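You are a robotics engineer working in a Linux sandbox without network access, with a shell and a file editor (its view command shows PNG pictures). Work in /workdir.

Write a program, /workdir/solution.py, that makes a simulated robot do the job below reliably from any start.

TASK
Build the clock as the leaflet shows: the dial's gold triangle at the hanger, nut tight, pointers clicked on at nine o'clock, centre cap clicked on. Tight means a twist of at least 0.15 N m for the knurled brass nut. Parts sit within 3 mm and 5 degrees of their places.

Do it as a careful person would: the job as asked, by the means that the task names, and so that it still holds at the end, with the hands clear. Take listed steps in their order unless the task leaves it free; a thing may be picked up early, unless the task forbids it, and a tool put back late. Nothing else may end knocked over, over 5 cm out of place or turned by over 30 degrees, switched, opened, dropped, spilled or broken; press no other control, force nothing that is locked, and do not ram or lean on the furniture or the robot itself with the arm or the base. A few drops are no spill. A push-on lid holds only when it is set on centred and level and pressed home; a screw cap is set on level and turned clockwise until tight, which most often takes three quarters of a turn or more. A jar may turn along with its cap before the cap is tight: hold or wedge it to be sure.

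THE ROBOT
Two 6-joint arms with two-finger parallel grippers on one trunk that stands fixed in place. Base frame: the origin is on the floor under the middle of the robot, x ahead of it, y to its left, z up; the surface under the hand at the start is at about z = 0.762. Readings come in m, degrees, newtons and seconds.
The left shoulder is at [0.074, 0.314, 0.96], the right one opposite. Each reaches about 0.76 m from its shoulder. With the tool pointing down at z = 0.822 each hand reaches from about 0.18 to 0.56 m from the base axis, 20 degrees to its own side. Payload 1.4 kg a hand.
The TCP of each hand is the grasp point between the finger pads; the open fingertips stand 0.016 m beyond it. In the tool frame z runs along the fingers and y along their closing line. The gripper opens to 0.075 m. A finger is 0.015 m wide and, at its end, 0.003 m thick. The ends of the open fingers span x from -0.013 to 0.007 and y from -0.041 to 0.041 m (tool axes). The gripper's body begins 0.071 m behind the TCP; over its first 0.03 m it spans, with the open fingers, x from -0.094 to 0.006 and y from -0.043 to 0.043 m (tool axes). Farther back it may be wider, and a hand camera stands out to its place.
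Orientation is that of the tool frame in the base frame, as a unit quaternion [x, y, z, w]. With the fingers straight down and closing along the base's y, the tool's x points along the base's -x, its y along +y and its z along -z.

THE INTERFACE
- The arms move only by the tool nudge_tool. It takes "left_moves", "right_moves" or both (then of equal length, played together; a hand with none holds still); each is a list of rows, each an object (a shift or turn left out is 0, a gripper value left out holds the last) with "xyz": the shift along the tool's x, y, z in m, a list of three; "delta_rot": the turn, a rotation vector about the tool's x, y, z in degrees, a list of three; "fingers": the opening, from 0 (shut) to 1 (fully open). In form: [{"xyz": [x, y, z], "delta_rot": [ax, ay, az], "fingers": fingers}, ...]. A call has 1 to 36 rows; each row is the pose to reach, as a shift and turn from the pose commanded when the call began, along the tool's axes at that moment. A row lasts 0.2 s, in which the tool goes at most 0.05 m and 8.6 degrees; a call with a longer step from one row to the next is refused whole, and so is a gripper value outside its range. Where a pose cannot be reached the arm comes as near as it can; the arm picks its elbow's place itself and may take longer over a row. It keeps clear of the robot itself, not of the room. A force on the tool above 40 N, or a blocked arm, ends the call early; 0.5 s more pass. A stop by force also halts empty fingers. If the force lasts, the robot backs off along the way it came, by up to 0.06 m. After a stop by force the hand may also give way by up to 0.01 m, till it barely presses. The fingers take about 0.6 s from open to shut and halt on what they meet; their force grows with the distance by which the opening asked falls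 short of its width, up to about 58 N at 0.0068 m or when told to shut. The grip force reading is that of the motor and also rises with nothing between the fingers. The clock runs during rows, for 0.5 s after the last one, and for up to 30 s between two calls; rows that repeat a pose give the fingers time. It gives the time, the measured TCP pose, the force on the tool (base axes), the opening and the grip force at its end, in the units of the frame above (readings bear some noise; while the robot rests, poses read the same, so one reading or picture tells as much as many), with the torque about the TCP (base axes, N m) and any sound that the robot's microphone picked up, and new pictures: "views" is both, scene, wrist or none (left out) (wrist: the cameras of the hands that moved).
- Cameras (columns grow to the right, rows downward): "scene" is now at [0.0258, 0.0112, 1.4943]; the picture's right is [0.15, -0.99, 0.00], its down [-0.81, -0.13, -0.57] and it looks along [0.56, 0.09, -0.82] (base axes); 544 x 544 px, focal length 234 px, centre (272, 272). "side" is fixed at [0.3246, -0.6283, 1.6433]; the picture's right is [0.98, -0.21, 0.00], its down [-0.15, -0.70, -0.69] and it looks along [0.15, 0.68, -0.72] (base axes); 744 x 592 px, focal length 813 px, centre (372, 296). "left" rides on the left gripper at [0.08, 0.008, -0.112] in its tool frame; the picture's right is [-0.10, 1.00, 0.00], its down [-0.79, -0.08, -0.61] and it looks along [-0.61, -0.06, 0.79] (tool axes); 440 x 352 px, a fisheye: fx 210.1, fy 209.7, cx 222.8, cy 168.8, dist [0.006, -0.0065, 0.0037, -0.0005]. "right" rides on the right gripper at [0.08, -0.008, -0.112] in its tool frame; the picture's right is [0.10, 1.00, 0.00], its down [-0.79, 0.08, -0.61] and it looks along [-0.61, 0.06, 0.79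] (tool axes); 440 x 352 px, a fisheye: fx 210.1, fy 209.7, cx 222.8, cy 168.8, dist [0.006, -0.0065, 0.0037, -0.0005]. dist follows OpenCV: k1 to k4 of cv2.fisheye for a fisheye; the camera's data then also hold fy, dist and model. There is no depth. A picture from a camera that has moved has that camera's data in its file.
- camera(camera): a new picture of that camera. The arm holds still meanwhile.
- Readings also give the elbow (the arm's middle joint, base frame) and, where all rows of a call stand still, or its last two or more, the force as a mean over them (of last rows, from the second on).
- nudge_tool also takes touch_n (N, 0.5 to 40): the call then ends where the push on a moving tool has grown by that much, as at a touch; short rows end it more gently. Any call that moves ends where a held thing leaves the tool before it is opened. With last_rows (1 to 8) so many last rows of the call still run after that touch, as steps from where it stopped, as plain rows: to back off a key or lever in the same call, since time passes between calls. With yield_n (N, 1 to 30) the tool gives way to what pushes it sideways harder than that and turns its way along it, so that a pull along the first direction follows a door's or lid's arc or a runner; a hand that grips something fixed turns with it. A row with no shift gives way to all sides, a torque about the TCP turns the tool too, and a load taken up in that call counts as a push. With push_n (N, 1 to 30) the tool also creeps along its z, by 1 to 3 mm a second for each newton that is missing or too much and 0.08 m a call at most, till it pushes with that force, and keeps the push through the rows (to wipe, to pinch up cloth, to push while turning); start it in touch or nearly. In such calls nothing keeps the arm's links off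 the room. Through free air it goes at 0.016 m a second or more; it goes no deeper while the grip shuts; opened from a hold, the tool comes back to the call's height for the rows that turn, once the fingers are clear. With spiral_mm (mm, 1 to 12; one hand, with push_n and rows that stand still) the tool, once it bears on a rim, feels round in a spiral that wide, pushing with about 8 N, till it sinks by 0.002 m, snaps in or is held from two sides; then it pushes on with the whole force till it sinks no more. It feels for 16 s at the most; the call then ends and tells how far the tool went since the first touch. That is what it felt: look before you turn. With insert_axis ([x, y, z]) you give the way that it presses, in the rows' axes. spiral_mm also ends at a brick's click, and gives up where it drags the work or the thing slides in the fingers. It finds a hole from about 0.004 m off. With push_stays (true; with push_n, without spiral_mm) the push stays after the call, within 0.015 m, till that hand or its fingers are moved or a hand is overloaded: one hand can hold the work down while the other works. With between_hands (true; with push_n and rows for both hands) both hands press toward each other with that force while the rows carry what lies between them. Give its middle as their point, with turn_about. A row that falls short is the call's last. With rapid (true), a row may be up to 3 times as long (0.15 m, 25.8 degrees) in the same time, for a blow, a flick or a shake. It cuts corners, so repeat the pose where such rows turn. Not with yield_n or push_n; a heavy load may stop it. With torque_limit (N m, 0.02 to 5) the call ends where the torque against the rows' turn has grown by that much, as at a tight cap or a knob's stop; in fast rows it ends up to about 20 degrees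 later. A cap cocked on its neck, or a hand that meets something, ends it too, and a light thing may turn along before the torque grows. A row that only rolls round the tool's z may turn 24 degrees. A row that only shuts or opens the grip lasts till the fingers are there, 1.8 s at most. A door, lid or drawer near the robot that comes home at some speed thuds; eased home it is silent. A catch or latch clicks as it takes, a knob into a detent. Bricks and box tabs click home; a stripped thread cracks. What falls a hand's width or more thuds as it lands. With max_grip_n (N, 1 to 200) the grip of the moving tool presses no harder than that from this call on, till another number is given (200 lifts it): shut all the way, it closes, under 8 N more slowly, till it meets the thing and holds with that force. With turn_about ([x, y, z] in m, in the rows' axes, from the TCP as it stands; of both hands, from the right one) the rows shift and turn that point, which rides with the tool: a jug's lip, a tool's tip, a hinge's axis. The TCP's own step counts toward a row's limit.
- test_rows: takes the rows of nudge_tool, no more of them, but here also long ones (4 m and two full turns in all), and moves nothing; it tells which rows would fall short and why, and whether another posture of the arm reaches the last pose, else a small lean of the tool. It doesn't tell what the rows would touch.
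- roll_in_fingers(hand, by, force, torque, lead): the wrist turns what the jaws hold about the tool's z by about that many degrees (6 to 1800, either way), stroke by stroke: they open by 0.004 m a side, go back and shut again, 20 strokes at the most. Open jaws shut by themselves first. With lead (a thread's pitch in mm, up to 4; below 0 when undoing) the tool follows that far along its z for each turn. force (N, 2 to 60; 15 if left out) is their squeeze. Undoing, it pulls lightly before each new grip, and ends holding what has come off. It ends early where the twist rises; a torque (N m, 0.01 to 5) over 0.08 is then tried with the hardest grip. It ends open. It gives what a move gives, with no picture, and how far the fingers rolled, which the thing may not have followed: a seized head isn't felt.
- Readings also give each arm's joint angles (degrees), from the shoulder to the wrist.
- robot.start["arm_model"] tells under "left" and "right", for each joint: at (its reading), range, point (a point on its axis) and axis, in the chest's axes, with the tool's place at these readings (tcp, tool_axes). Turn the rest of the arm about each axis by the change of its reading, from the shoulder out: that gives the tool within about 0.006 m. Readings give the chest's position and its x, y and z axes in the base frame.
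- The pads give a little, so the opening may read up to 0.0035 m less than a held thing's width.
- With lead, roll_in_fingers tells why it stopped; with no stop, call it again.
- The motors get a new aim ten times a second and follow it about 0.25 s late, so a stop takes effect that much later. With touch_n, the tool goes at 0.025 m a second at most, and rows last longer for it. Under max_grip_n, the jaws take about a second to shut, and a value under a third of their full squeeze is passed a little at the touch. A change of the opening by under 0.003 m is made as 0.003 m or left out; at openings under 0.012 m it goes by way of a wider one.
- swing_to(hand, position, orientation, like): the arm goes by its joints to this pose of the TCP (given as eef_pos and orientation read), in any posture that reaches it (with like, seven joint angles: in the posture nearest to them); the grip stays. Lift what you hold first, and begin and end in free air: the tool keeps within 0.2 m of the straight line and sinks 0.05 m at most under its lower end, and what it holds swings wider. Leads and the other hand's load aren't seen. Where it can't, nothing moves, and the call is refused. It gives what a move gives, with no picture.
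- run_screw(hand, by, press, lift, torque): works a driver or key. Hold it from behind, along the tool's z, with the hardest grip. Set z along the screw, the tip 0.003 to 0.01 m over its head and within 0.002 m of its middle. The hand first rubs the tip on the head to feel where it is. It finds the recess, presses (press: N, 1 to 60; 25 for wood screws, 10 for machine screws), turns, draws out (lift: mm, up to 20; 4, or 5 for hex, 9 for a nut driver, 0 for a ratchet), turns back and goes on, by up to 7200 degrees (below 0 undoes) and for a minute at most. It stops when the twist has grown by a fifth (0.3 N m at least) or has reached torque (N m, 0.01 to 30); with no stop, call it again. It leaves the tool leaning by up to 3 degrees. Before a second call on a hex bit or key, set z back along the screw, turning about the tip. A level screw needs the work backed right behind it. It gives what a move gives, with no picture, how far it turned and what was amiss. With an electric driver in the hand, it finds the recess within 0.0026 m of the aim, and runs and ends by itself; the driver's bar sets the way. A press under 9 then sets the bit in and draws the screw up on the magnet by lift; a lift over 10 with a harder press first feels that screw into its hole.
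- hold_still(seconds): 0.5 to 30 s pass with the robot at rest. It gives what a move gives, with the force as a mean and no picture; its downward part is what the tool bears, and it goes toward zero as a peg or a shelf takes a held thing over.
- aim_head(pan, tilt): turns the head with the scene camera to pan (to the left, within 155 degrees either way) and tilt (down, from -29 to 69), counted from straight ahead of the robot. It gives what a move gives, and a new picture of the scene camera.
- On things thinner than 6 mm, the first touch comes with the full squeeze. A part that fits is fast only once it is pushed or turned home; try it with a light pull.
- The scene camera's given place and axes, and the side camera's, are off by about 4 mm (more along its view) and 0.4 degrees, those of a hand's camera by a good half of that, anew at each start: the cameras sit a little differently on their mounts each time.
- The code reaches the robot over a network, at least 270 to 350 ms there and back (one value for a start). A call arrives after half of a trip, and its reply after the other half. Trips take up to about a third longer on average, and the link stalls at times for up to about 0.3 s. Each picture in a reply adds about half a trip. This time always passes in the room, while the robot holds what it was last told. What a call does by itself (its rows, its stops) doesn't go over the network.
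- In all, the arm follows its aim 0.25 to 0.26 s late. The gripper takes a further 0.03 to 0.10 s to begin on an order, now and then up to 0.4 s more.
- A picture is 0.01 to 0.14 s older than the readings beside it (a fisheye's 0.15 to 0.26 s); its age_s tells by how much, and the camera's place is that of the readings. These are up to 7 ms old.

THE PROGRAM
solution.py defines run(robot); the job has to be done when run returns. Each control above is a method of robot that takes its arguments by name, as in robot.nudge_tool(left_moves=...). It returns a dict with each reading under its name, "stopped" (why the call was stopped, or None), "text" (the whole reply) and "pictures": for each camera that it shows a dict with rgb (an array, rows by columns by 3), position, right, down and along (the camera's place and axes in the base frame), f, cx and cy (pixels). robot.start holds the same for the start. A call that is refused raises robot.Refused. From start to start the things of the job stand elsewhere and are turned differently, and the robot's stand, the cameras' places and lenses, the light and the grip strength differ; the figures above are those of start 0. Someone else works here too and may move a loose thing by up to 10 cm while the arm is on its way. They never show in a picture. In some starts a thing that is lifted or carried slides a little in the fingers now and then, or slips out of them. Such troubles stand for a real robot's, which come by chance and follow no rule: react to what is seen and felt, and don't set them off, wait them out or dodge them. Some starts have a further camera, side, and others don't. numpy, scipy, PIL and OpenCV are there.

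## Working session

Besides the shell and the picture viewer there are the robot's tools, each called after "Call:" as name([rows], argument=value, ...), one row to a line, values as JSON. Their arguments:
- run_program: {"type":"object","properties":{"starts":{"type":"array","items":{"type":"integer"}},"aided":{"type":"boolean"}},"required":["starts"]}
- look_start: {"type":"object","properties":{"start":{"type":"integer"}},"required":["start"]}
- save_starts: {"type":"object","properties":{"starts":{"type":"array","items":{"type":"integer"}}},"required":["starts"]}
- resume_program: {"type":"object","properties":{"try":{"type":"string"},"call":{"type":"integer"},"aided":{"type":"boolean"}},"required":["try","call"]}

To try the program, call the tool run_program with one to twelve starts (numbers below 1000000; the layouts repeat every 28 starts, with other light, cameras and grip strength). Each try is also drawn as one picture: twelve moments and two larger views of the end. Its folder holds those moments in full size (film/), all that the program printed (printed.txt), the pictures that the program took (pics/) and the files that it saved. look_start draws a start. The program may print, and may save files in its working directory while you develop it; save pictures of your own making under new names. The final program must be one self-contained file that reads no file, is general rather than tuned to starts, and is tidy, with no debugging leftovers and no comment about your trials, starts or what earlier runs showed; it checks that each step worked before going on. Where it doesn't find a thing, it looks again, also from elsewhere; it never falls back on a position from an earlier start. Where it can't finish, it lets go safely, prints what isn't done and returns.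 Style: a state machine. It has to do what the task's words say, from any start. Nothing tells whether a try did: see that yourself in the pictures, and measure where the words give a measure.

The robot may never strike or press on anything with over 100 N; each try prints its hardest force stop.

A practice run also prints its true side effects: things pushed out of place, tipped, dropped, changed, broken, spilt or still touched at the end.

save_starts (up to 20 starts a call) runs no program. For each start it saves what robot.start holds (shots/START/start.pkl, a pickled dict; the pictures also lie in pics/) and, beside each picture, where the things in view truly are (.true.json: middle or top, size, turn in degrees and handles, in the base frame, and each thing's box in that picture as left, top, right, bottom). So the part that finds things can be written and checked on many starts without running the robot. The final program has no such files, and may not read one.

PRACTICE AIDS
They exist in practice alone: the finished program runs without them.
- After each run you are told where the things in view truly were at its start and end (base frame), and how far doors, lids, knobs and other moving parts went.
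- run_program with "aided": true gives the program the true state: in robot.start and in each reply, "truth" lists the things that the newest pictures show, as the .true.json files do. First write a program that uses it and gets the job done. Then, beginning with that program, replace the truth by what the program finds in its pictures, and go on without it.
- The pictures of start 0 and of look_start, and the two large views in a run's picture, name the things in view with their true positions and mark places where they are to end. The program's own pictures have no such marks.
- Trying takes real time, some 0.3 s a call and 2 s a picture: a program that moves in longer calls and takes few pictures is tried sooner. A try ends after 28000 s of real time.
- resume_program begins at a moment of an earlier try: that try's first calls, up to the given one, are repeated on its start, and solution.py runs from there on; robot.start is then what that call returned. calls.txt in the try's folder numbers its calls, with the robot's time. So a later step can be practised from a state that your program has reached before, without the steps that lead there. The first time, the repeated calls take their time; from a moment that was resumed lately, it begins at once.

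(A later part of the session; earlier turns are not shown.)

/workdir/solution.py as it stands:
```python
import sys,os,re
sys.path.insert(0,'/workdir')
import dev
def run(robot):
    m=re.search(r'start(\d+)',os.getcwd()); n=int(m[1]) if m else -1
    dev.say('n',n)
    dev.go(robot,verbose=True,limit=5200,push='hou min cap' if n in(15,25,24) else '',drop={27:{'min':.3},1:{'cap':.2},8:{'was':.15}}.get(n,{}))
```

```bash
cd /workdir; ls; wc -l src/*; cat build.sh; cat ed.py
```

```text
__pycache__
build.sh
bun.py
bundle.py
clock.py
clock030.py
clock031.py
clock036.py
core.py
crop.py
dev.py
e_rub.py
e_tmp.py
ed.py
ex.py
kin.py
mock.py
models.py
mont.py
off.py
pics
reach.py
reach2.py
reach3.py
reach4.py
runs
shots
sol_dev031.py
sol_dev036.py
solution.py
src
src_v028
src_v030
src_v031
src_v036
start0
t1.py
t10.py
t11.py
t12.py
t13.py
t14.py
t15.py
t16.py
t17.py
t18.py
t19.py
t2.py
t20.py
t21.py
t22.py
t23.py
t24.py
t25.py
t26.py
t27.py
t28.py
t29.py
t3.py
t30.py
t31.py
t32.py
t33.py
t34.py
t35.py
t36.py
t37.py
t4.py
t5.py
t6.py
t7.py
t8.py
t9.py
trk.py
trk_old.py
v
vis.py
  115 src/01_geometry.py
  133 src/02_solids.py
  253 src/03_pictures.py
   67 src/04_survey.py
  256 src/05_arm.py
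  152 src/06_world.py
   69 src/07_parts.py
  510 src/08_job.py
  391 src/09_job2.py
 1946 total
#!/bin/bash
# build.sh [dev]
cd /workdir; cat src/0*.py > clock.py
if [ "$1" = final ]; then cp clock.py solution.py; fi
def sub(f,a,b,n=1):
    s=open(f).read(); assert s.count(a)==n,(f,a,s.count(a)); open(f,'w').write(s.replace(a,b))
def between(f,a,b,new):
    s=open(f).read(); i=s.index(a); j=s.index(b,i) if b else len(s); open(f,'w').write(s[:i]+new+s[j:])
G,S,X,V,A,W,P,J,K=['/workdir/src/'+n+'.py' for n in '01_geometry 02_solids 03_pictures 04_survey 05_arm 06_world 07_parts 08_job 09_job2'.split()]
```

```bash
cd /workdir; cat t37.py
```

```text
"""dial looks vs truth with perturbed guesses"""
import off,dev,glob,re,sys,time,pickle
import clock as C
from clock import *
from builtins import print
dev.S['draw']=False; dev.print=lambda *a,**k:None
_f=C.Moves.fit_dial
def _g(*a):
    return _f(*a)
C.Moves.fit_dial=_g
def cases():
    for D in sorted(glob.glob('runs/03[16]_*')):
        run=D[5:]; st=[a for a,b in off.states(run) if b.startswith('thread_dial')]
        if not st: continue
        b=open(D+'/log.txt').read().split('== thread_dial')[1].split('\n== ')[0]
        y=float(re.search(r'T .*? m \S+ \S+ \[ *\S+ +(\S+)',open(D+'/log.txt').read())[1])/1e3 if 'm -' in open(D+'/log.txt').read() else .16
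        seen={}
        for m in re.finditer(r'measure (\d+) dial (\S+) .* at \[(.*?)\] hd (\S+) sl (\S+)\n\s+T .*?\[(.*?)\] yaw (\S+) tilt (\d+)',b):
            seen[int(m[1])]=(np.array(m[6].split(),float)/1e3-[.53,y,.818],float(m[7])+90,float(m[8]),float(m[2]))
        cs=sorted(seen)
        for c in cs[:1]+cs[-1:]: yield run,st[0],c,seen[c]
def setup(run,pk,c,t,rng,k=1):
    j=dev.load(run,pk); w=j.world; shot=Shot(off.raw(run,c)); C.Arm.shoot=lambda a:shot
    R=rotation(np.radians(t[2])*np.cross(UP,toward(-70)))@about_z(t[1])
    true=w.clock.pose@frame(t[0]-R@[0,0,.0028],R)
    guess=shifted(true,np.r_[rng.normal(size=3)*.008*k,np.radians(rng.normal(size=3)*[3,3,0])*k]); guess=guess@frame(R=about_z(-70-t[1]))
    a=w.left; a.bias[:]=0; a.bias=twist(guess@inv(a.load),a.modelled)
    return j,true,guess
if __name__=='__main__':
  rng=np.random.default_rng(0); tot=[]
  for run,pk,c,t in cases():
    row=[]; t0=time.process_time()
    for i in range(4):
        j,true,guess=setup(run,pk,c,t,rng); dev.S["best"]=0
        try:
            p=j.see_dial(j.world.right,guess,5); e=(apply(p,[0,0,.0028])-apply(true,[0,0,.0028]))*1e3; row.append('%4.1f/%.2f/%+4.0f'%(np.linalg.norm(e),dev.S["fit"].share,wrap(heading(p)-heading(true)))); tot.append(np.linalg.norm(e))
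        except NotSeen: row.append('notseen'); tot.append(99)
    print(run[1:].replace('start',''),c,'z%.0f'%(t[0][2]*1e3),*row,'%.1fs'%((time.process_time()-t0)/4),flush=True)
  tot=np.array(tot); print('>3.5:',(tot>3.5).mean(),'median',np.median(tot))
```

```bash
cd /workdir; cat src/01_geometry.py src/02_solids.py
```

```text
"""Builds the poured clock: spacer, dial, washer, nut, hour pointer, minute pointer, cap.

The arms are soft and their readings are off by millimetres, so every fine move is
steered by the hand cameras: models of the things are fitted to the edges in each
picture, and short pulses on the joints take out what error is left.

Lengths are in metres, angles in degrees, and poses are 4 x 4 matrices.
"""
from collections import Counter, namedtuple
from contextlib import suppress
from dataclasses import dataclass
from functools import lru_cache
from itertools import product

import cv2
import numpy as np
from scipy.ndimage import gaussian_filter1d
from scipy.spatial import ConvexHull
from scipy.spatial.transform import Rotation


class Trouble(Exception):
    """A step did not work out."""


class OutOfReach(Trouble):
    """An arm cannot take a pose."""


class NotSeen(Trouble):
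    """A thing does not show where it was expected."""


class Stopped(Trouble):
    """The robot cut a move short."""


# ---------------------------------------------------------------- geometry

UP = np.array([0.0, 0.0, 1.0])
ORIGIN = np.zeros(3)


def rotation(vector):
    """Matrix of a rotation vector given in radians."""
    return cv2.Rodrigues(np.array(vector, float))[0]


def rotation_vector(R):
    return Rotation.from_matrix(R).as_rotvec()


def about_y(degrees):
    return rotation([0, np.radians(degrees), 0])


def about_z(degrees):
    return rotation([0, 0, np.radians(degrees)])


def frame(place=ORIGIN, R=np.eye(3)):
    T = np.eye(4)
    T[:3, :3], T[:3, 3] = R, place
    return T


def inv(T):
    return frame(-T[:3, :3].T @ T[:3, 3], T[:3, :3].T)


def apply(T, points):
    return np.asarray(points) @ T[:3, :3].T + T[:3, 3]


def unit(v):
    return v / np.maximum(np.linalg.norm(v, axis=-1, keepdims=True), 1e-12)


def twist(A, B):
    """Shift and rotation vector that take pose B to pose A."""
    return np.r_[A[:3, 3] - B[:3, 3], rotation_vector(A[:3, :3] @ B[:3, :3].T)]


def shifted(T, step):
    """Pose T moved by a shift or by a twist."""
    R = rotation(step[3:]) @ T[:3, :3] if len(step) > 3 else T[:3, :3]
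    return frame(T[:3, 3] + step[:3], R)


def turned(T, pivot, R):
    """Pose T turned by R about a point."""
    return frame(pivot - R @ pivot, R) @ T


def wrap(degrees):
    return (degrees + 180) % 360 - 180


def heading(T):
    return np.degrees(np.arctan2(T[1, 0], T[0, 0]))


def slant(T):
    """Angle between the z axes of T and of the frame it is given in."""
    return np.degrees(np.arccos(np.clip(T[2, 2], -1, 1)))


def toward(azimuth):
    return about_z(azimuth)[:, 0]


def lean(azimuth, tilt):
    """Tool orientation: fingers down, then tilted to point along the azimuth."""
    return about_z(azimuth) @ about_y(-tilt) @ np.diag([-1.0, 1.0, -1.0])


# ---------------------------------------------------------------- shapes of the things

class Solid:
    """A convex body of one material."""

    def __init__(self, points, material):
        points = np.asarray(points, float)
        hull = ConvexHull(points)
        self.material = material
        self.middle = points.mean(0)
        self.size = np.linalg.norm(points - self.middle, axis=1).max()
        self.planes, face = np.unique(np.round(hull.equations, 7), axis=0, return_inverse=True)
        face = face.ravel()
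        edges = np.array([(*np.delete(hull.simplices[i], k), face[i], face[j])
                          for i in range(len(face)) for k, j in enumerate(hull.neighbors[i])
                          if j > i and face[i] != face[j]])
        self.starts, self.ends, self.faces = points[edges[:, 0]], points[edges[:, 1]], edges[:, 2:]

    def outline(self, eye, step):
        """Points on the outline seen from eye, step radians apart, with their outward normals."""
        facing = self.planes[:, :3] @ eye + self.planes[:, 3] > 0
        rim = facing[self.faces[:, 0]] != facing[self.faces[:, 1]]
        if not rim.any():
            return np.zeros((0, 3)), np.zeros((0, 3))
        a, b = self.starts[rim] - eye, self.ends[rim] - eye
        cross = np.cross(a, b)
        normals = unit(cross) * np.sign(np.sum(cross * (a + eye - self.middle), 1))[:, None]
        arcs = np.arctan2(np.linalg.norm(cross, axis=1), np.sum(a * b, 1))
        total = np.r_[0, np.cumsum(arcs)]
        along = np.arange(step / 2, total[-1], step)
        i = np.searchsorted(total, along) - 1
        share = (along - total[i]) / arcs[i]
        near = share * np.linalg.norm(a, axis=1)[i]
        share = near / (near + (1 - share) * np.linalg.norm(b, axis=1)[i])
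        return eye + a[i] + (b[i] - a[i]) * share[:, None], normals[i]

    def hit(self, eye, rays):
        """Distance along each ray to the body, infinite for a miss."""
        distance = np.full(len(rays), np.inf)
        near = np.linalg.norm(np.cross(rays, self.middle - eye), axis=1) < self.size
        slope = rays[near] @ self.planes[:, :3].T
        with np.errstate(divide='ignore', invalid='ignore'):
            t = -(self.planes[:, :3] @ eye + self.planes[:, 3]) / slope
        enter, leave = np.where(slope < 0, t, 0).max(1), np.where(slope >= 0, t, np.inf).min(1)
        distance[near] = np.where((enter < leave) & (enter > 0), enter, np.inf)
        return distance


def box(xs, ys, zs, material):
    return Solid([(x, y, z) for x in xs for y in ys for z in zs], material)


def lathe(profile, material, at=(0, 0), sides=32):
    """Body of revolution from a list of (radius, height)."""
    angles = np.arange(sides) * 2 * np.pi / sides
    grow = 2 / (1 + np.cos(np.pi / sides))
    return Solid([(at[0] + grow * r * np.cos(a), at[1] + grow * r * np.sin(a), z)
                  for r, z in profile for a in angles], material)


def disc(radius, bottom, top, material, at=(0, 0), sides=32):
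    return lathe([(radius, bottom), (radius, top)], material, at, sides)


def rounded_block(half, radius, bottom, top, material):
    profile = [(radius, bottom), (radius, top - radius), (0.707 * radius, top - 0.293 * radius), (0, top)]
    return Solid([(sx * (half - radius + r * np.cos(a)), sy * (half - radius + r * np.sin(a)), z)
                  for sx in (1, -1) for sy in (1, -1) for a in np.radians([0, 45, 90])
                  for r, z in profile], material)


def pointer(length, widest_at, half_width):
    blade = [(x, side * y, z) for x, y in ((0.006, 0.00286), (widest_at, half_width), (length, 0.0002))
             for side in (1, -1) for z in (0, 0.0024)]
    return [disc(0.008, 0, 0.0065, 'black'), Solid(blade, 'black')]


def board():
    return [box((-0.10, 0.10), (-0.12, 0.12), (-0.00005, 0), 'wood'),
            box((-0.09998, 0.09998), (-0.11998, 0.11998), (-0.0088, -0.00005), 'shaded wood')]


@lru_cache(None)
def gripper(opening):
    """Fingers (the first four bodies) and gripper body in the tool frame."""
    knuckle = [(0.006, 0, -0.0104), (0.006, 0.0075, -0.0104),
               (-0.0269, 0.0004, -0.0104), (-0.0269, 0.004, -0.0104)]
    tip = [(x, y, 0.016) for x in (0.006, -0.0063) for y in (0.00015, 0.00277)]
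    root = [(0.009, 0.0208, -0.05), (0.009, 0.004, -0.05), (-0.05, 0.004, -0.05), (-0.05, 0.012, -0.05)]
    fingers = [Solid([(x, side * (opening / 2 + y), z) for x, y, z in knuckle + end], 'robot')
               for side in (1, -1) for end in (tip, root)]
    wide = opening / 2 + 0.032
    return fingers + [box((-0.094, 0.010), (-wide, wide), (-0.07, -0.048), 'robot'),
                      box((-0.094, 0.012), (-0.055, 0.055), (-0.13, -0.06), 'robot')]


CORNER = np.array([0.006, 0.0, 0.016])   # lowest edge of the fingertips of a tilted tool
HAND_POINTS = np.vstack([np.mgrid[-0.094:0.012:6j, -0.058:0.058:6j, -0.13:-0.048:5j].reshape(3, -1).T,
                         np.mgrid[-0.02:0.006:2j, -0.025:0.025:3j, -0.03:0.016:3j].reshape(3, -1).T])
BENCH = box((0.25, 0.8), (-0.7, 0.7), (0.73, 0.74), 'table')

# The clock's frame: origin on top of the movement, z up the shaft, x toward the hanger.
MOVEMENT_TOP = 0.818
SHAFT_TOP = 0.042
BLOCK = box((-0.0422, 0.0422), (-0.0422, 0.0422), (-0.067, -0.007), 'wood')
MOVEMENT = rounded_block(0.0287, 0.0042, -0.007, 0.0002, 'black')
HANGER = box((0.028, 0.098), (-0.007, 0.007), (-0.005, -0.003), 'steel')
SHAFT = [lathe([(0.0039, 0), (0.0039, 0.0203), (0.0029, 0.0215)], 'brass', sides=20),
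         disc(0.0029, 0.0215, 0.0295, 'white', sides=16),
         disc(0.0023, 0.0295, 0.0355, 'brass', sides=16),
         disc(0.0009, 0.0355, 0.042, 'steel', sides=12)]

# A board's frame: origin in the middle of its top.
BOARD_TOP = 0.7485
BOARD_HALF = (0.10, 0.12)
DIAL_STAND = disc(0.03, 0, 0.046, 'wood', at=(0.01, 0.04))

# A part's frame: origin in the middle of its foot, x toward its tip or its triangle.
DIAL_RADIUS, DIAL_THICKNESS = 0.075, 0.0056
DIAL_DOTS = np.array([apply(frame(R=about_z(30 * hour)), [0.0632, 0, DIAL_THICKNESS])
                      for hour in range(1, 12)])
DOME = [(0.0065 * np.cos(a), 0.0066 + 0.0034 * np.sin(a)) for a in np.radians([0, 25, 50, 75, 89])]
SHAPES = {
    'spacer': [disc(0.016, 0, 0.004, 'black')],
    'dial': [disc(DIAL_RADIUS, 0, DIAL_THICKNESS, 'resin', sides=90)],
    'washer': [disc(0.011, 0, 0.002, 'brass')],
    'nut': [disc(0.0125, 0, 0.0075, 'brass')],
    'hour pointer': pointer(0.0437, 0.0267, 0.00675),
    'minute pointer': pointer(0.0625, 0.0397, 0.00486),
    'cap': [lathe([(0.0065, 0)] + DOME, 'brass', sides=24)],
}
```

```bash
cd /workdir; cat src/03_pictures.py src/04_survey.py
```

```text
# ---------------------------------------------------------------- pictures

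COLOURS = {'table': (1, 1, 1), 'steel': (1, 1, 1), 'white': (1, 1, 1), 'wood': (1, 0.79, 0.5),
           'shaded wood': (1, 0.79, 0.5), 'brass': (1, 0.68, 0.12), 'resin': (0.15, 0.6, 0.72),
           'black': (0, 0, 0), 'robot': (0, 0, 0)}
MATERIALS = list(COLOURS)


def contrast(inside, outside):
    """Weights on red, green and blue that tell one material from another; zero if none do."""
    a, b = np.array(COLOURS[inside], float), np.array(COLOURS[outside], float)
    if (inside, outside) == ('wood', 'shaded wood'):
        return np.array([0.7, 0.3, 0])
    if (inside, outside) == ('shaded wood', 'table'):
        return np.array([0, 0, -1.0])
    if outside == 'robot' or np.allclose(a, b):
        return np.zeros(3)
    if not a.any() or not b.any():
        return unit(a) - unit(b)
    if {inside, outside} == {'brass', 'resin'}:
        return np.array([0.6, 0.15, -0.75]) * (1 if inside == 'brass' else -1)
    if 'resin' in (inside, outside):
        return np.array([-1.0 if inside == 'resin' else 1.0, 0, 0])
    return unit(a - (a @ unit(b)) * unit(b))


CONTRAST = np.array([[contrast(a, b) for b in MATERIALS] for a in MATERIALS])


class Shot:
    """A picture with its camera model; colours are balanced on a part known to be grey."""

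    def __init__(self, picture):
        rgb = np.asarray(picture['rgb'], np.float32)
        self.dist = picture.get('dist')
        self.focal = np.array([picture['f'], picture.get('fy', picture['f'])])
        self.centre = np.array([picture['cx'], picture['cy']]) - 0.5
        u, _, vt = np.linalg.svd(np.array([picture['right'], picture['down'], picture['along']]).T)
        self.pose = frame(picture['position'], u @ vt)
        if self.dist is None:
            grey = np.median(rgb[136:-136, 136:-136].reshape(-1, 3), 0)
        else:
            grey = rgb[285:345, 170:270].reshape(-1, 3).mean(0)   # the gripper's body
        self.rgb = rgb * (grey.mean() / np.maximum(grey, 1)).astype(np.float32)
        self.light = 255 * (self.rgb / 255) ** 2.2

    def bend(self, angle):
        return 1 + sum(k * angle ** (2 * i + 2) for i, k in enumerate(self.dist))

    def project(self, X):
        """Pixels of points given in the camera's frame."""
        if self.dist is None:
            return X[..., :2] / np.maximum(X[..., 2:], 1e-3) * self.focal + self.centre
        radius = np.maximum(np.hypot(X[..., 0], X[..., 1]), 1e-12)
        angle = np.arctan2(radius, X[..., 2])
        return X[..., :2] * (angle * self.bend(angle) / radius)[..., None] * self.focal + self.centre

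    def ray(self, pixel):
        flat = (pixel - self.centre) / self.focal
        if self.dist is None:
            return unit(np.r_[flat, 1])
        angle = radius = np.linalg.norm(flat)
        for _ in range(5):
            angle = radius / self.bend(angle)
        return np.r_[unit(flat) * np.sin(angle), np.cos(angle)]

    def inside(self, pixels, margin=4):
        within = ((pixels > margin) & (pixels < np.array(self.rgb.shape[1::-1]) - 1 - margin)).all(-1)
        if self.dist is not None:
            within &= np.linalg.norm(pixels - self.centre, axis=-1) < 222 - margin
        return within


def sample(image, pixels):
    """Interpolated values of an image at a two-dimensional array of pixels."""
    pixels = pixels.astype(np.float32)
    return cv2.remap(image, pixels[..., 0], pixels[..., 1], cv2.INTER_LINEAR, borderMode=cv2.BORDER_REPLICATE)


def placed(bodies, T):
    """Bodies, each with its pose, moved by T."""
    return [(solid, T @ pose) for solid, pose in bodies]


def at_origin(solids):
    return [(solid, np.eye(4)) for solid in solids]


def cast(bodies, rays):
    """First body (in the camera's frame) on each ray, -1 for none, and its distance."""
    distances = np.array([solid.hit(inv(T)[:3, 3], rays @ T[:3, :3]) for solid, T in bodies])
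    nearest = distances.min(0)
    return np.where(np.isfinite(nearest), distances.argmin(0), -1), nearest


def visible_edges(shot, bodies, T, others, spacing=2.0):
    """Outline points of a model that should show as clear edges, with normals, colour weights and owners."""
    pixel = 1 / shot.focal[0]
    points, normals, owners = [], [], []
    for i, (solid, pose) in enumerate(bodies):
        p, n = solid.outline(inv(T @ pose)[:3, 3], spacing * pixel * (1 if solid.size < 0.04 else 1.5))
        points.append(apply(pose, p))
        normals.append(n @ pose[:3, :3].T)
        owners.append(np.full(len(p), i))
    points, normals, owners = np.vstack(points), np.vstack(normals), np.concatenate(owners)
    keep = shot.inside(shot.project(apply(T, points)))
    points, normals, owners = points[keep], normals[keep], owners[keep]
    scene = placed(bodies, T) + list(others)
    materials = np.array([MATERIALS.index(solid.material) for solid, _ in scene] + [MATERIALS.index('table')])
    rays, outward = unit(apply(T, points)), normals @ T[:3, :3].T
    hits = cast(scene, unit(np.vstack([rays + outward * pixel * k for k in (-0.3, -2, 0.4, 2)])))[0].reshape(4, -1)
    seen = materials[hits]
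    weights = CONTRAST[materials[owners], seen[2]]
    keep = (hits[0] == owners) & (seen[1] == materials[owners]) & (seen[2] == seen[3]) & weights.any(1)
    return points[keep], normals[keep], weights[keep], owners[keep]


def picture_normals(shot, T, points, normals):
    X, outward = apply(T, points), normals @ T[:3, :3].T
    pixels = shot.project(X)
    tangent = unit(shot.project(X + 1e-4 * np.cross(unit(X), outward)) - pixels)
    across = np.c_[-tangent[:, 1], tangent[:, 0]]
    return pixels, across * np.sign(np.sum(across * (shot.project(X + 1e-4 * outward) - pixels), 1))[:, None]


def find_edges(shot, pixels, across, weights, reach):
    """Offset and strength of the best edge along each normal; its exact place is read in linear light."""
    steps = np.arange(-reach - 2, reach + 2.01, 0.5)
    lines = pixels[:, None] + across[:, None] * steps[None, :, None]
    along = np.c_[-across[:, 1], across[:, 0]][:, None]

    def slopes(image):
        profile = sum(np.einsum('ntc,nc->nt', sample(image, lines + k * along), weights) for k in (-0.7, 0, 0.7))
        return -2 * gaussian_filter1d(profile / 3, 1.3, axis=1, order=1, mode='nearest')

    strength, slope = slopes(shot.rgb), slopes(shot.light)
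    score = strength * np.exp(-0.5 * (steps / (1.5 * reach)) ** 2)
    score[:, :3] = score[:, -3:] = -1e9
    i, row = score.argmax(1), np.arange(len(pixels))
    strength = strength[row, i]
    for _ in range(3):
        climb = (slope[row, i + 1] > slope[row, i]).astype(int) - (slope[row, i - 1] > slope[row, i])
        i = np.clip(i + climb, 2, len(steps) - 3)
    a, b, c = slope[row, i - 1], slope[row, i], slope[row, i + 1]
    offset = steps[i] + 0.25 * np.clip((a - c) / np.minimum(a - 2 * b + c, -1e-6), -1, 1)
    return offset, np.where((b >= a) & (b >= c), strength, 0)


def find_dots(shot, dots, T, others, reach):
    """The gold dots that show, and their middles in the picture."""
    pixels = shot.project(apply(T, dots))
    clear = shot.inside(pixels, 8)
    for step in ([1, 0, 0], [-1, 0, 0], [0, 1, 0], [0, -1, 0]):
        X = apply(T, dots + 0.005 * np.array(step))
        clear &= cast(others, unit(X))[1] > np.linalg.norm(X, axis=1)
    spread = np.stack([shot.project(apply(T, dots + step)) - pixels for step in np.eye(3)[:2] * 0.004], -1)
    shape = np.linalg.inv(spread @ spread.transpose(0, 2, 1) + 4 * np.eye(2))
    grid = np.mgrid[-8:8.1:0.5, -8:8.1:0.5].reshape(2, -1).T
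    window = np.clip(3 - 2 * np.einsum('gi,nij,gj->ng', grid, shape, grid), 0, 1)
    for mask in [np.linalg.norm(grid, axis=1) < reach + 2] + [window] * 3:
        gold = np.maximum(sample(shot.rgb, pixels[:, None] + grid) @ [0.4, 0.6, -1] - 4, 0)
        weight = gold ** 1.5 * mask
        pixels = pixels + weight @ grid / (weight.sum(1)[:, None] + 1e-6)
    clear &= gold[:, len(grid) // 2] > 10
    return dots[clear], pixels[clear]


def search(shot, bodies, T, others, degrees):
    """Pose within some degrees of the view whose outline lies best on the picture's edges."""
    points, normals, weights, _ = visible_edges(shot, bodies, T, others, spacing=4)
    if len(points) < 10:
        return T
    across = picture_normals(shot, T, points, normals)[1]
    smooth = cv2.GaussianBlur(shot.rgb, (0, 0), 1.5)
    middle = apply(T, points).mean(0)
    count = int(np.radians(degrees) * shot.focal[0] / 2)
    shifts = np.mgrid[-count:count + 1, -count:count + 1].reshape(2, -1).T * 2.0
    best, found = -np.inf, T
    for roll in np.radians(np.linspace(-degrees, degrees, 7)):
        for scale in (0.94, 1, 1.06):
            tried = shifted(turned(T, ORIGIN, rotation(unit(middle) * roll)), middle * (scale - 1))
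            pixels = shot.project(apply(tried, points))
            inner, outer = (sample(smooth, pixels + k * across + shifts[:, None]) for k in (-2, 2))
            scores = np.tanh(np.einsum('snc,nc->sn', inner - outer, weights) / 15).mean(1)
            if scores.max() > best:
                best, centre = scores.max(), pixels.mean(0)
                swing = np.cross(shot.ray(centre), shot.ray(centre + shifts[scores.argmax()]))
                found = turned(tried, ORIGIN, rotation(swing))
    return found


def belief(shift, degrees, axes=np.eye(3)):
    """Information matrix of a pose known to these standard deviations along and about the axes."""
    deviations = np.r_[np.broadcast_to(shift, 3), np.radians(np.broadcast_to(degrees, 3))]
    both = np.kron(np.eye(2), axes)
    return both @ np.diag(deviations ** -2.0) @ both.T


class Fit:
    """The pose of a model in the camera's frame, fitted to a picture's edges from a first guess.

    prior is the belief in the guess, about pivot; share is the part of the outline that was found.
    """

    def __init__(self, shot, bodies, guess, others, prior, pivot=None, reaches=(6, 4, 2.5, 2, 2), dots=None):
        self.pose, self.share, self.found, self.owners = guess, 0.0, np.zeros(0, bool), np.zeros(0, int)
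        self.information = prior
        pivot = guess[:3, 3] if pivot is None else pivot
        for reach in reaches:
            points, normals, weights, owners = visible_edges(shot, bodies, self.pose, others)
            if len(points) < 6:
                return
            pixels, across = picture_normals(shot, self.pose, points, normals)
            offset, strength = find_edges(shot, pixels, across, weights, reach)
            goals, trust = pixels + across * offset[:, None], np.clip((strength - 1.5) / 4, 0, 1)
            if dots is not None:
                shown, middles = find_dots(shot, dots, self.pose, placed(bodies[1:], self.pose) + others, reach)
                points, goals = np.vstack([points, shown, shown]), np.vstack([goals, middles, middles])
                across = np.vstack([across, np.repeat(np.eye(2), len(shown), 0)])
                trust, owners = np.r_[trust, [6] * 2 * len(shown)], np.r_[owners, [-1] * 2 * len(shown)]
            for scale in (reach, reach / 2, max(reach / 3, 0.8), max(reach / 4, 0.8)):
                X = apply(self.pose, points)
                pixels = shot.project(X)
                misses = np.sum((goals - pixels) * across, 1)
                slopes = np.stack([np.sum((shot.project(X + 1e-5 * e) - pixels) * across, 1)
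                                   for e in np.eye(3)], 1) / 1e-5
                J = np.c_[slopes, np.cross(X - pivot, slopes)]
                weight = 4 * trust / (1 + (misses / scale) ** 2) ** 2
                moved = self.pose @ inv(guess)
                drift = np.r_[apply(moved, pivot) - pivot, rotation_vector(moved[:3, :3])]
                self.information = J.T @ (J * weight[:, None]) + prior
                step = np.linalg.solve(self.information, J.T @ (weight * misses) - prior @ drift)
                self.pose = shifted(turned(self.pose, pivot, rotation(step[3:])), step[:3])
        misses = np.sum((goals - shot.project(apply(self.pose, points))) * across, 1)
        self.points, self.owners, self.found = points, owners, (np.abs(misses) < 1) & (trust > 0.3)
        self.share = self.found.sum() / max(len(points), 12)


def triangle_angle(shot, T):
    """Where the gold triangle lies on a dial at pose T (camera's frame), and how well the pattern matches."""
    angles, radii = np.radians(np.arange(0, 360, 0.5)), np.arange(0.052, 0.074, 0.001)[:, None]
    x, y = radii * np.cos(angles), radii * np.sin(angles)
    pixels = shot.project(apply(T, np.stack([x, y, np.full_like(x, DIAL_THICKNESS)], -1)))
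    colours = sample(shot.rgb, pixels)
    gold = np.clip(6 * (colours[..., 0] - colours[..., 2]) / (colours.sum(-1) + 30), 0, 1) * shot.inside(pixels)
    pattern = np.clip(((x - 0.0535) * 0.55 - np.abs(y)) / 0.001 + 0.5, 0, 1)
    for hour, (dx, dy, _) in enumerate(DIAL_DOTS, 1):
        pattern += np.exp(-((x - dx) ** 2 + (y - dy) ** 2) / (2 * (0.002 if hour % 3 else 0.003) ** 2))
    pattern -= pattern.mean(1, keepdims=True)
    match = np.fft.irfft((np.fft.rfft(gold) * np.conj(np.fft.rfft(pattern))).sum(0))
    return wrap(np.degrees(angles[match.argmax()])), match.max() / (pattern ** 2).sum()


# ---------------------------------------------------------------- finding things from the head

MAP_STEP = 0.003
MAP_X, MAP_Y = np.meshgrid(np.arange(0.25, 0.85, MAP_STEP), np.arange(-0.65, 0.70, MAP_STEP), indexing='ij')


def colour_maps(shot):
    """How much each pixel looks like wood, like brass, like the dial's resin and like black plastic."""
    red, _, blue = np.moveaxis(cv2.GaussianBlur(shot.rgb, (0, 0), 0.7), -1, 0)
    warmth = (red - blue) / (red + blue + 20)
    around = cv2.medianBlur((255 * np.clip(warmth, 0.18, 1)).astype(np.uint8), 51) / 255
    bright = shot.rgb.max(-1)
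    maps = {'wood': (warmth - 0.04) / 0.06, 'brass': (warmth - around) / 0.16, 'resin': (-warmth - 0.05) / 0.1,
            'black': (0.8 - bright / (cv2.blur(bright, (41, 41)) + 1)) / 0.2}
    return {colour: np.clip(likeness, 0, 1) for colour, likeness in maps.items()}


def locate(shot, patches, near=None):
    """Level pose that best matches patches of (colour, height, weight, test of x and y); None if none does.

    With near, only places within a short push of that pose count.
    """
    maps = colour_maps(shot)
    allowed = True if near is None else np.hypot(MAP_X - near[0, 3], MAP_Y - near[1, 3]) < 0.2
    views = []
    for colour, height, _, _ in patches:
        pixels = shot.project(apply(inv(shot.pose), np.stack([MAP_X, MAP_Y, np.full_like(MAP_X, height)], -1)))
        views.append(sample(maps[colour], pixels) * shot.inside(pixels))
    grid = np.mgrid[-60:61, -60:61].transpose(1, 2, 0) * MAP_STEP
    best, found = 0.53 * sum(max(weight, 0) for _, _, weight, _ in patches), None
    for angle in np.arange(-45, 46, 3) + (0 if near is None else heading(near)):
        x, y = np.moveaxis(grid @ about_z(angle)[:2, :2], -1, 0)
        score = 0
        for view, (_, _, weight, test) in zip(views, patches):
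            kernel = test(x, y).astype(np.float32)
            score = score + weight * cv2.filter2D(view, -1, kernel / kernel.sum(), borderType=cv2.BORDER_CONSTANT)
        i = (score * allowed).argmax()
        if score.flat[i] > best:
            best, found = score.flat[i], frame([MAP_X.flat[i], MAP_Y.flat[i], 0], about_z(angle))
    return found


def rectangle(half_x, half_y, at=(0, 0), band=None):
    """Test for a rectangle, or for a band of this width just inside (below zero) or outside it."""
    def test(x, y):
        out = np.maximum(np.abs(x - at[0]) - half_x, np.abs(y - at[1]) - half_y)
        return out < 0 if band is None else (out > min(band, 0)) & (out < max(band, 0))
    return test


def circle(radius, at):
    return lambda x, y: np.hypot(x - at[0], y - at[1]) < radius


BOARD_PATCHES = [('wood', BOARD_TOP, 1, rectangle(*BOARD_HALF, band=-0.02)),
                 ('wood', BOARD_TOP, -1, rectangle(*BOARD_HALF, band=0.02))]
DIAL_PATCH = ('resin', BOARD_TOP + 0.052, 1, circle(DIAL_RADIUS, (0.01, 0.04)))
PATCHES = {
    'dial board': BOARD_PATCHES + [DIAL_PATCH],
    'pointer board': BOARD_PATCHES + [DIAL_PATCH[:2] + (-1, DIAL_PATCH[3])],
    'clock': [('black', MOVEMENT_TOP, 1, rectangle(0.027, 0.027)),
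              ('black', MOVEMENT_TOP - 0.007, -1, rectangle(0.044, 0.044, band=-0.008)),
              ('wood', MOVEMENT_TOP - 0.037, 1, rectangle(0.017, 0.04, at=(-0.042, 0))),
              ('wood', MOVEMENT_TOP - 0.037, -1, rectangle(0.07, 0.05, band=0.03))],
}
```

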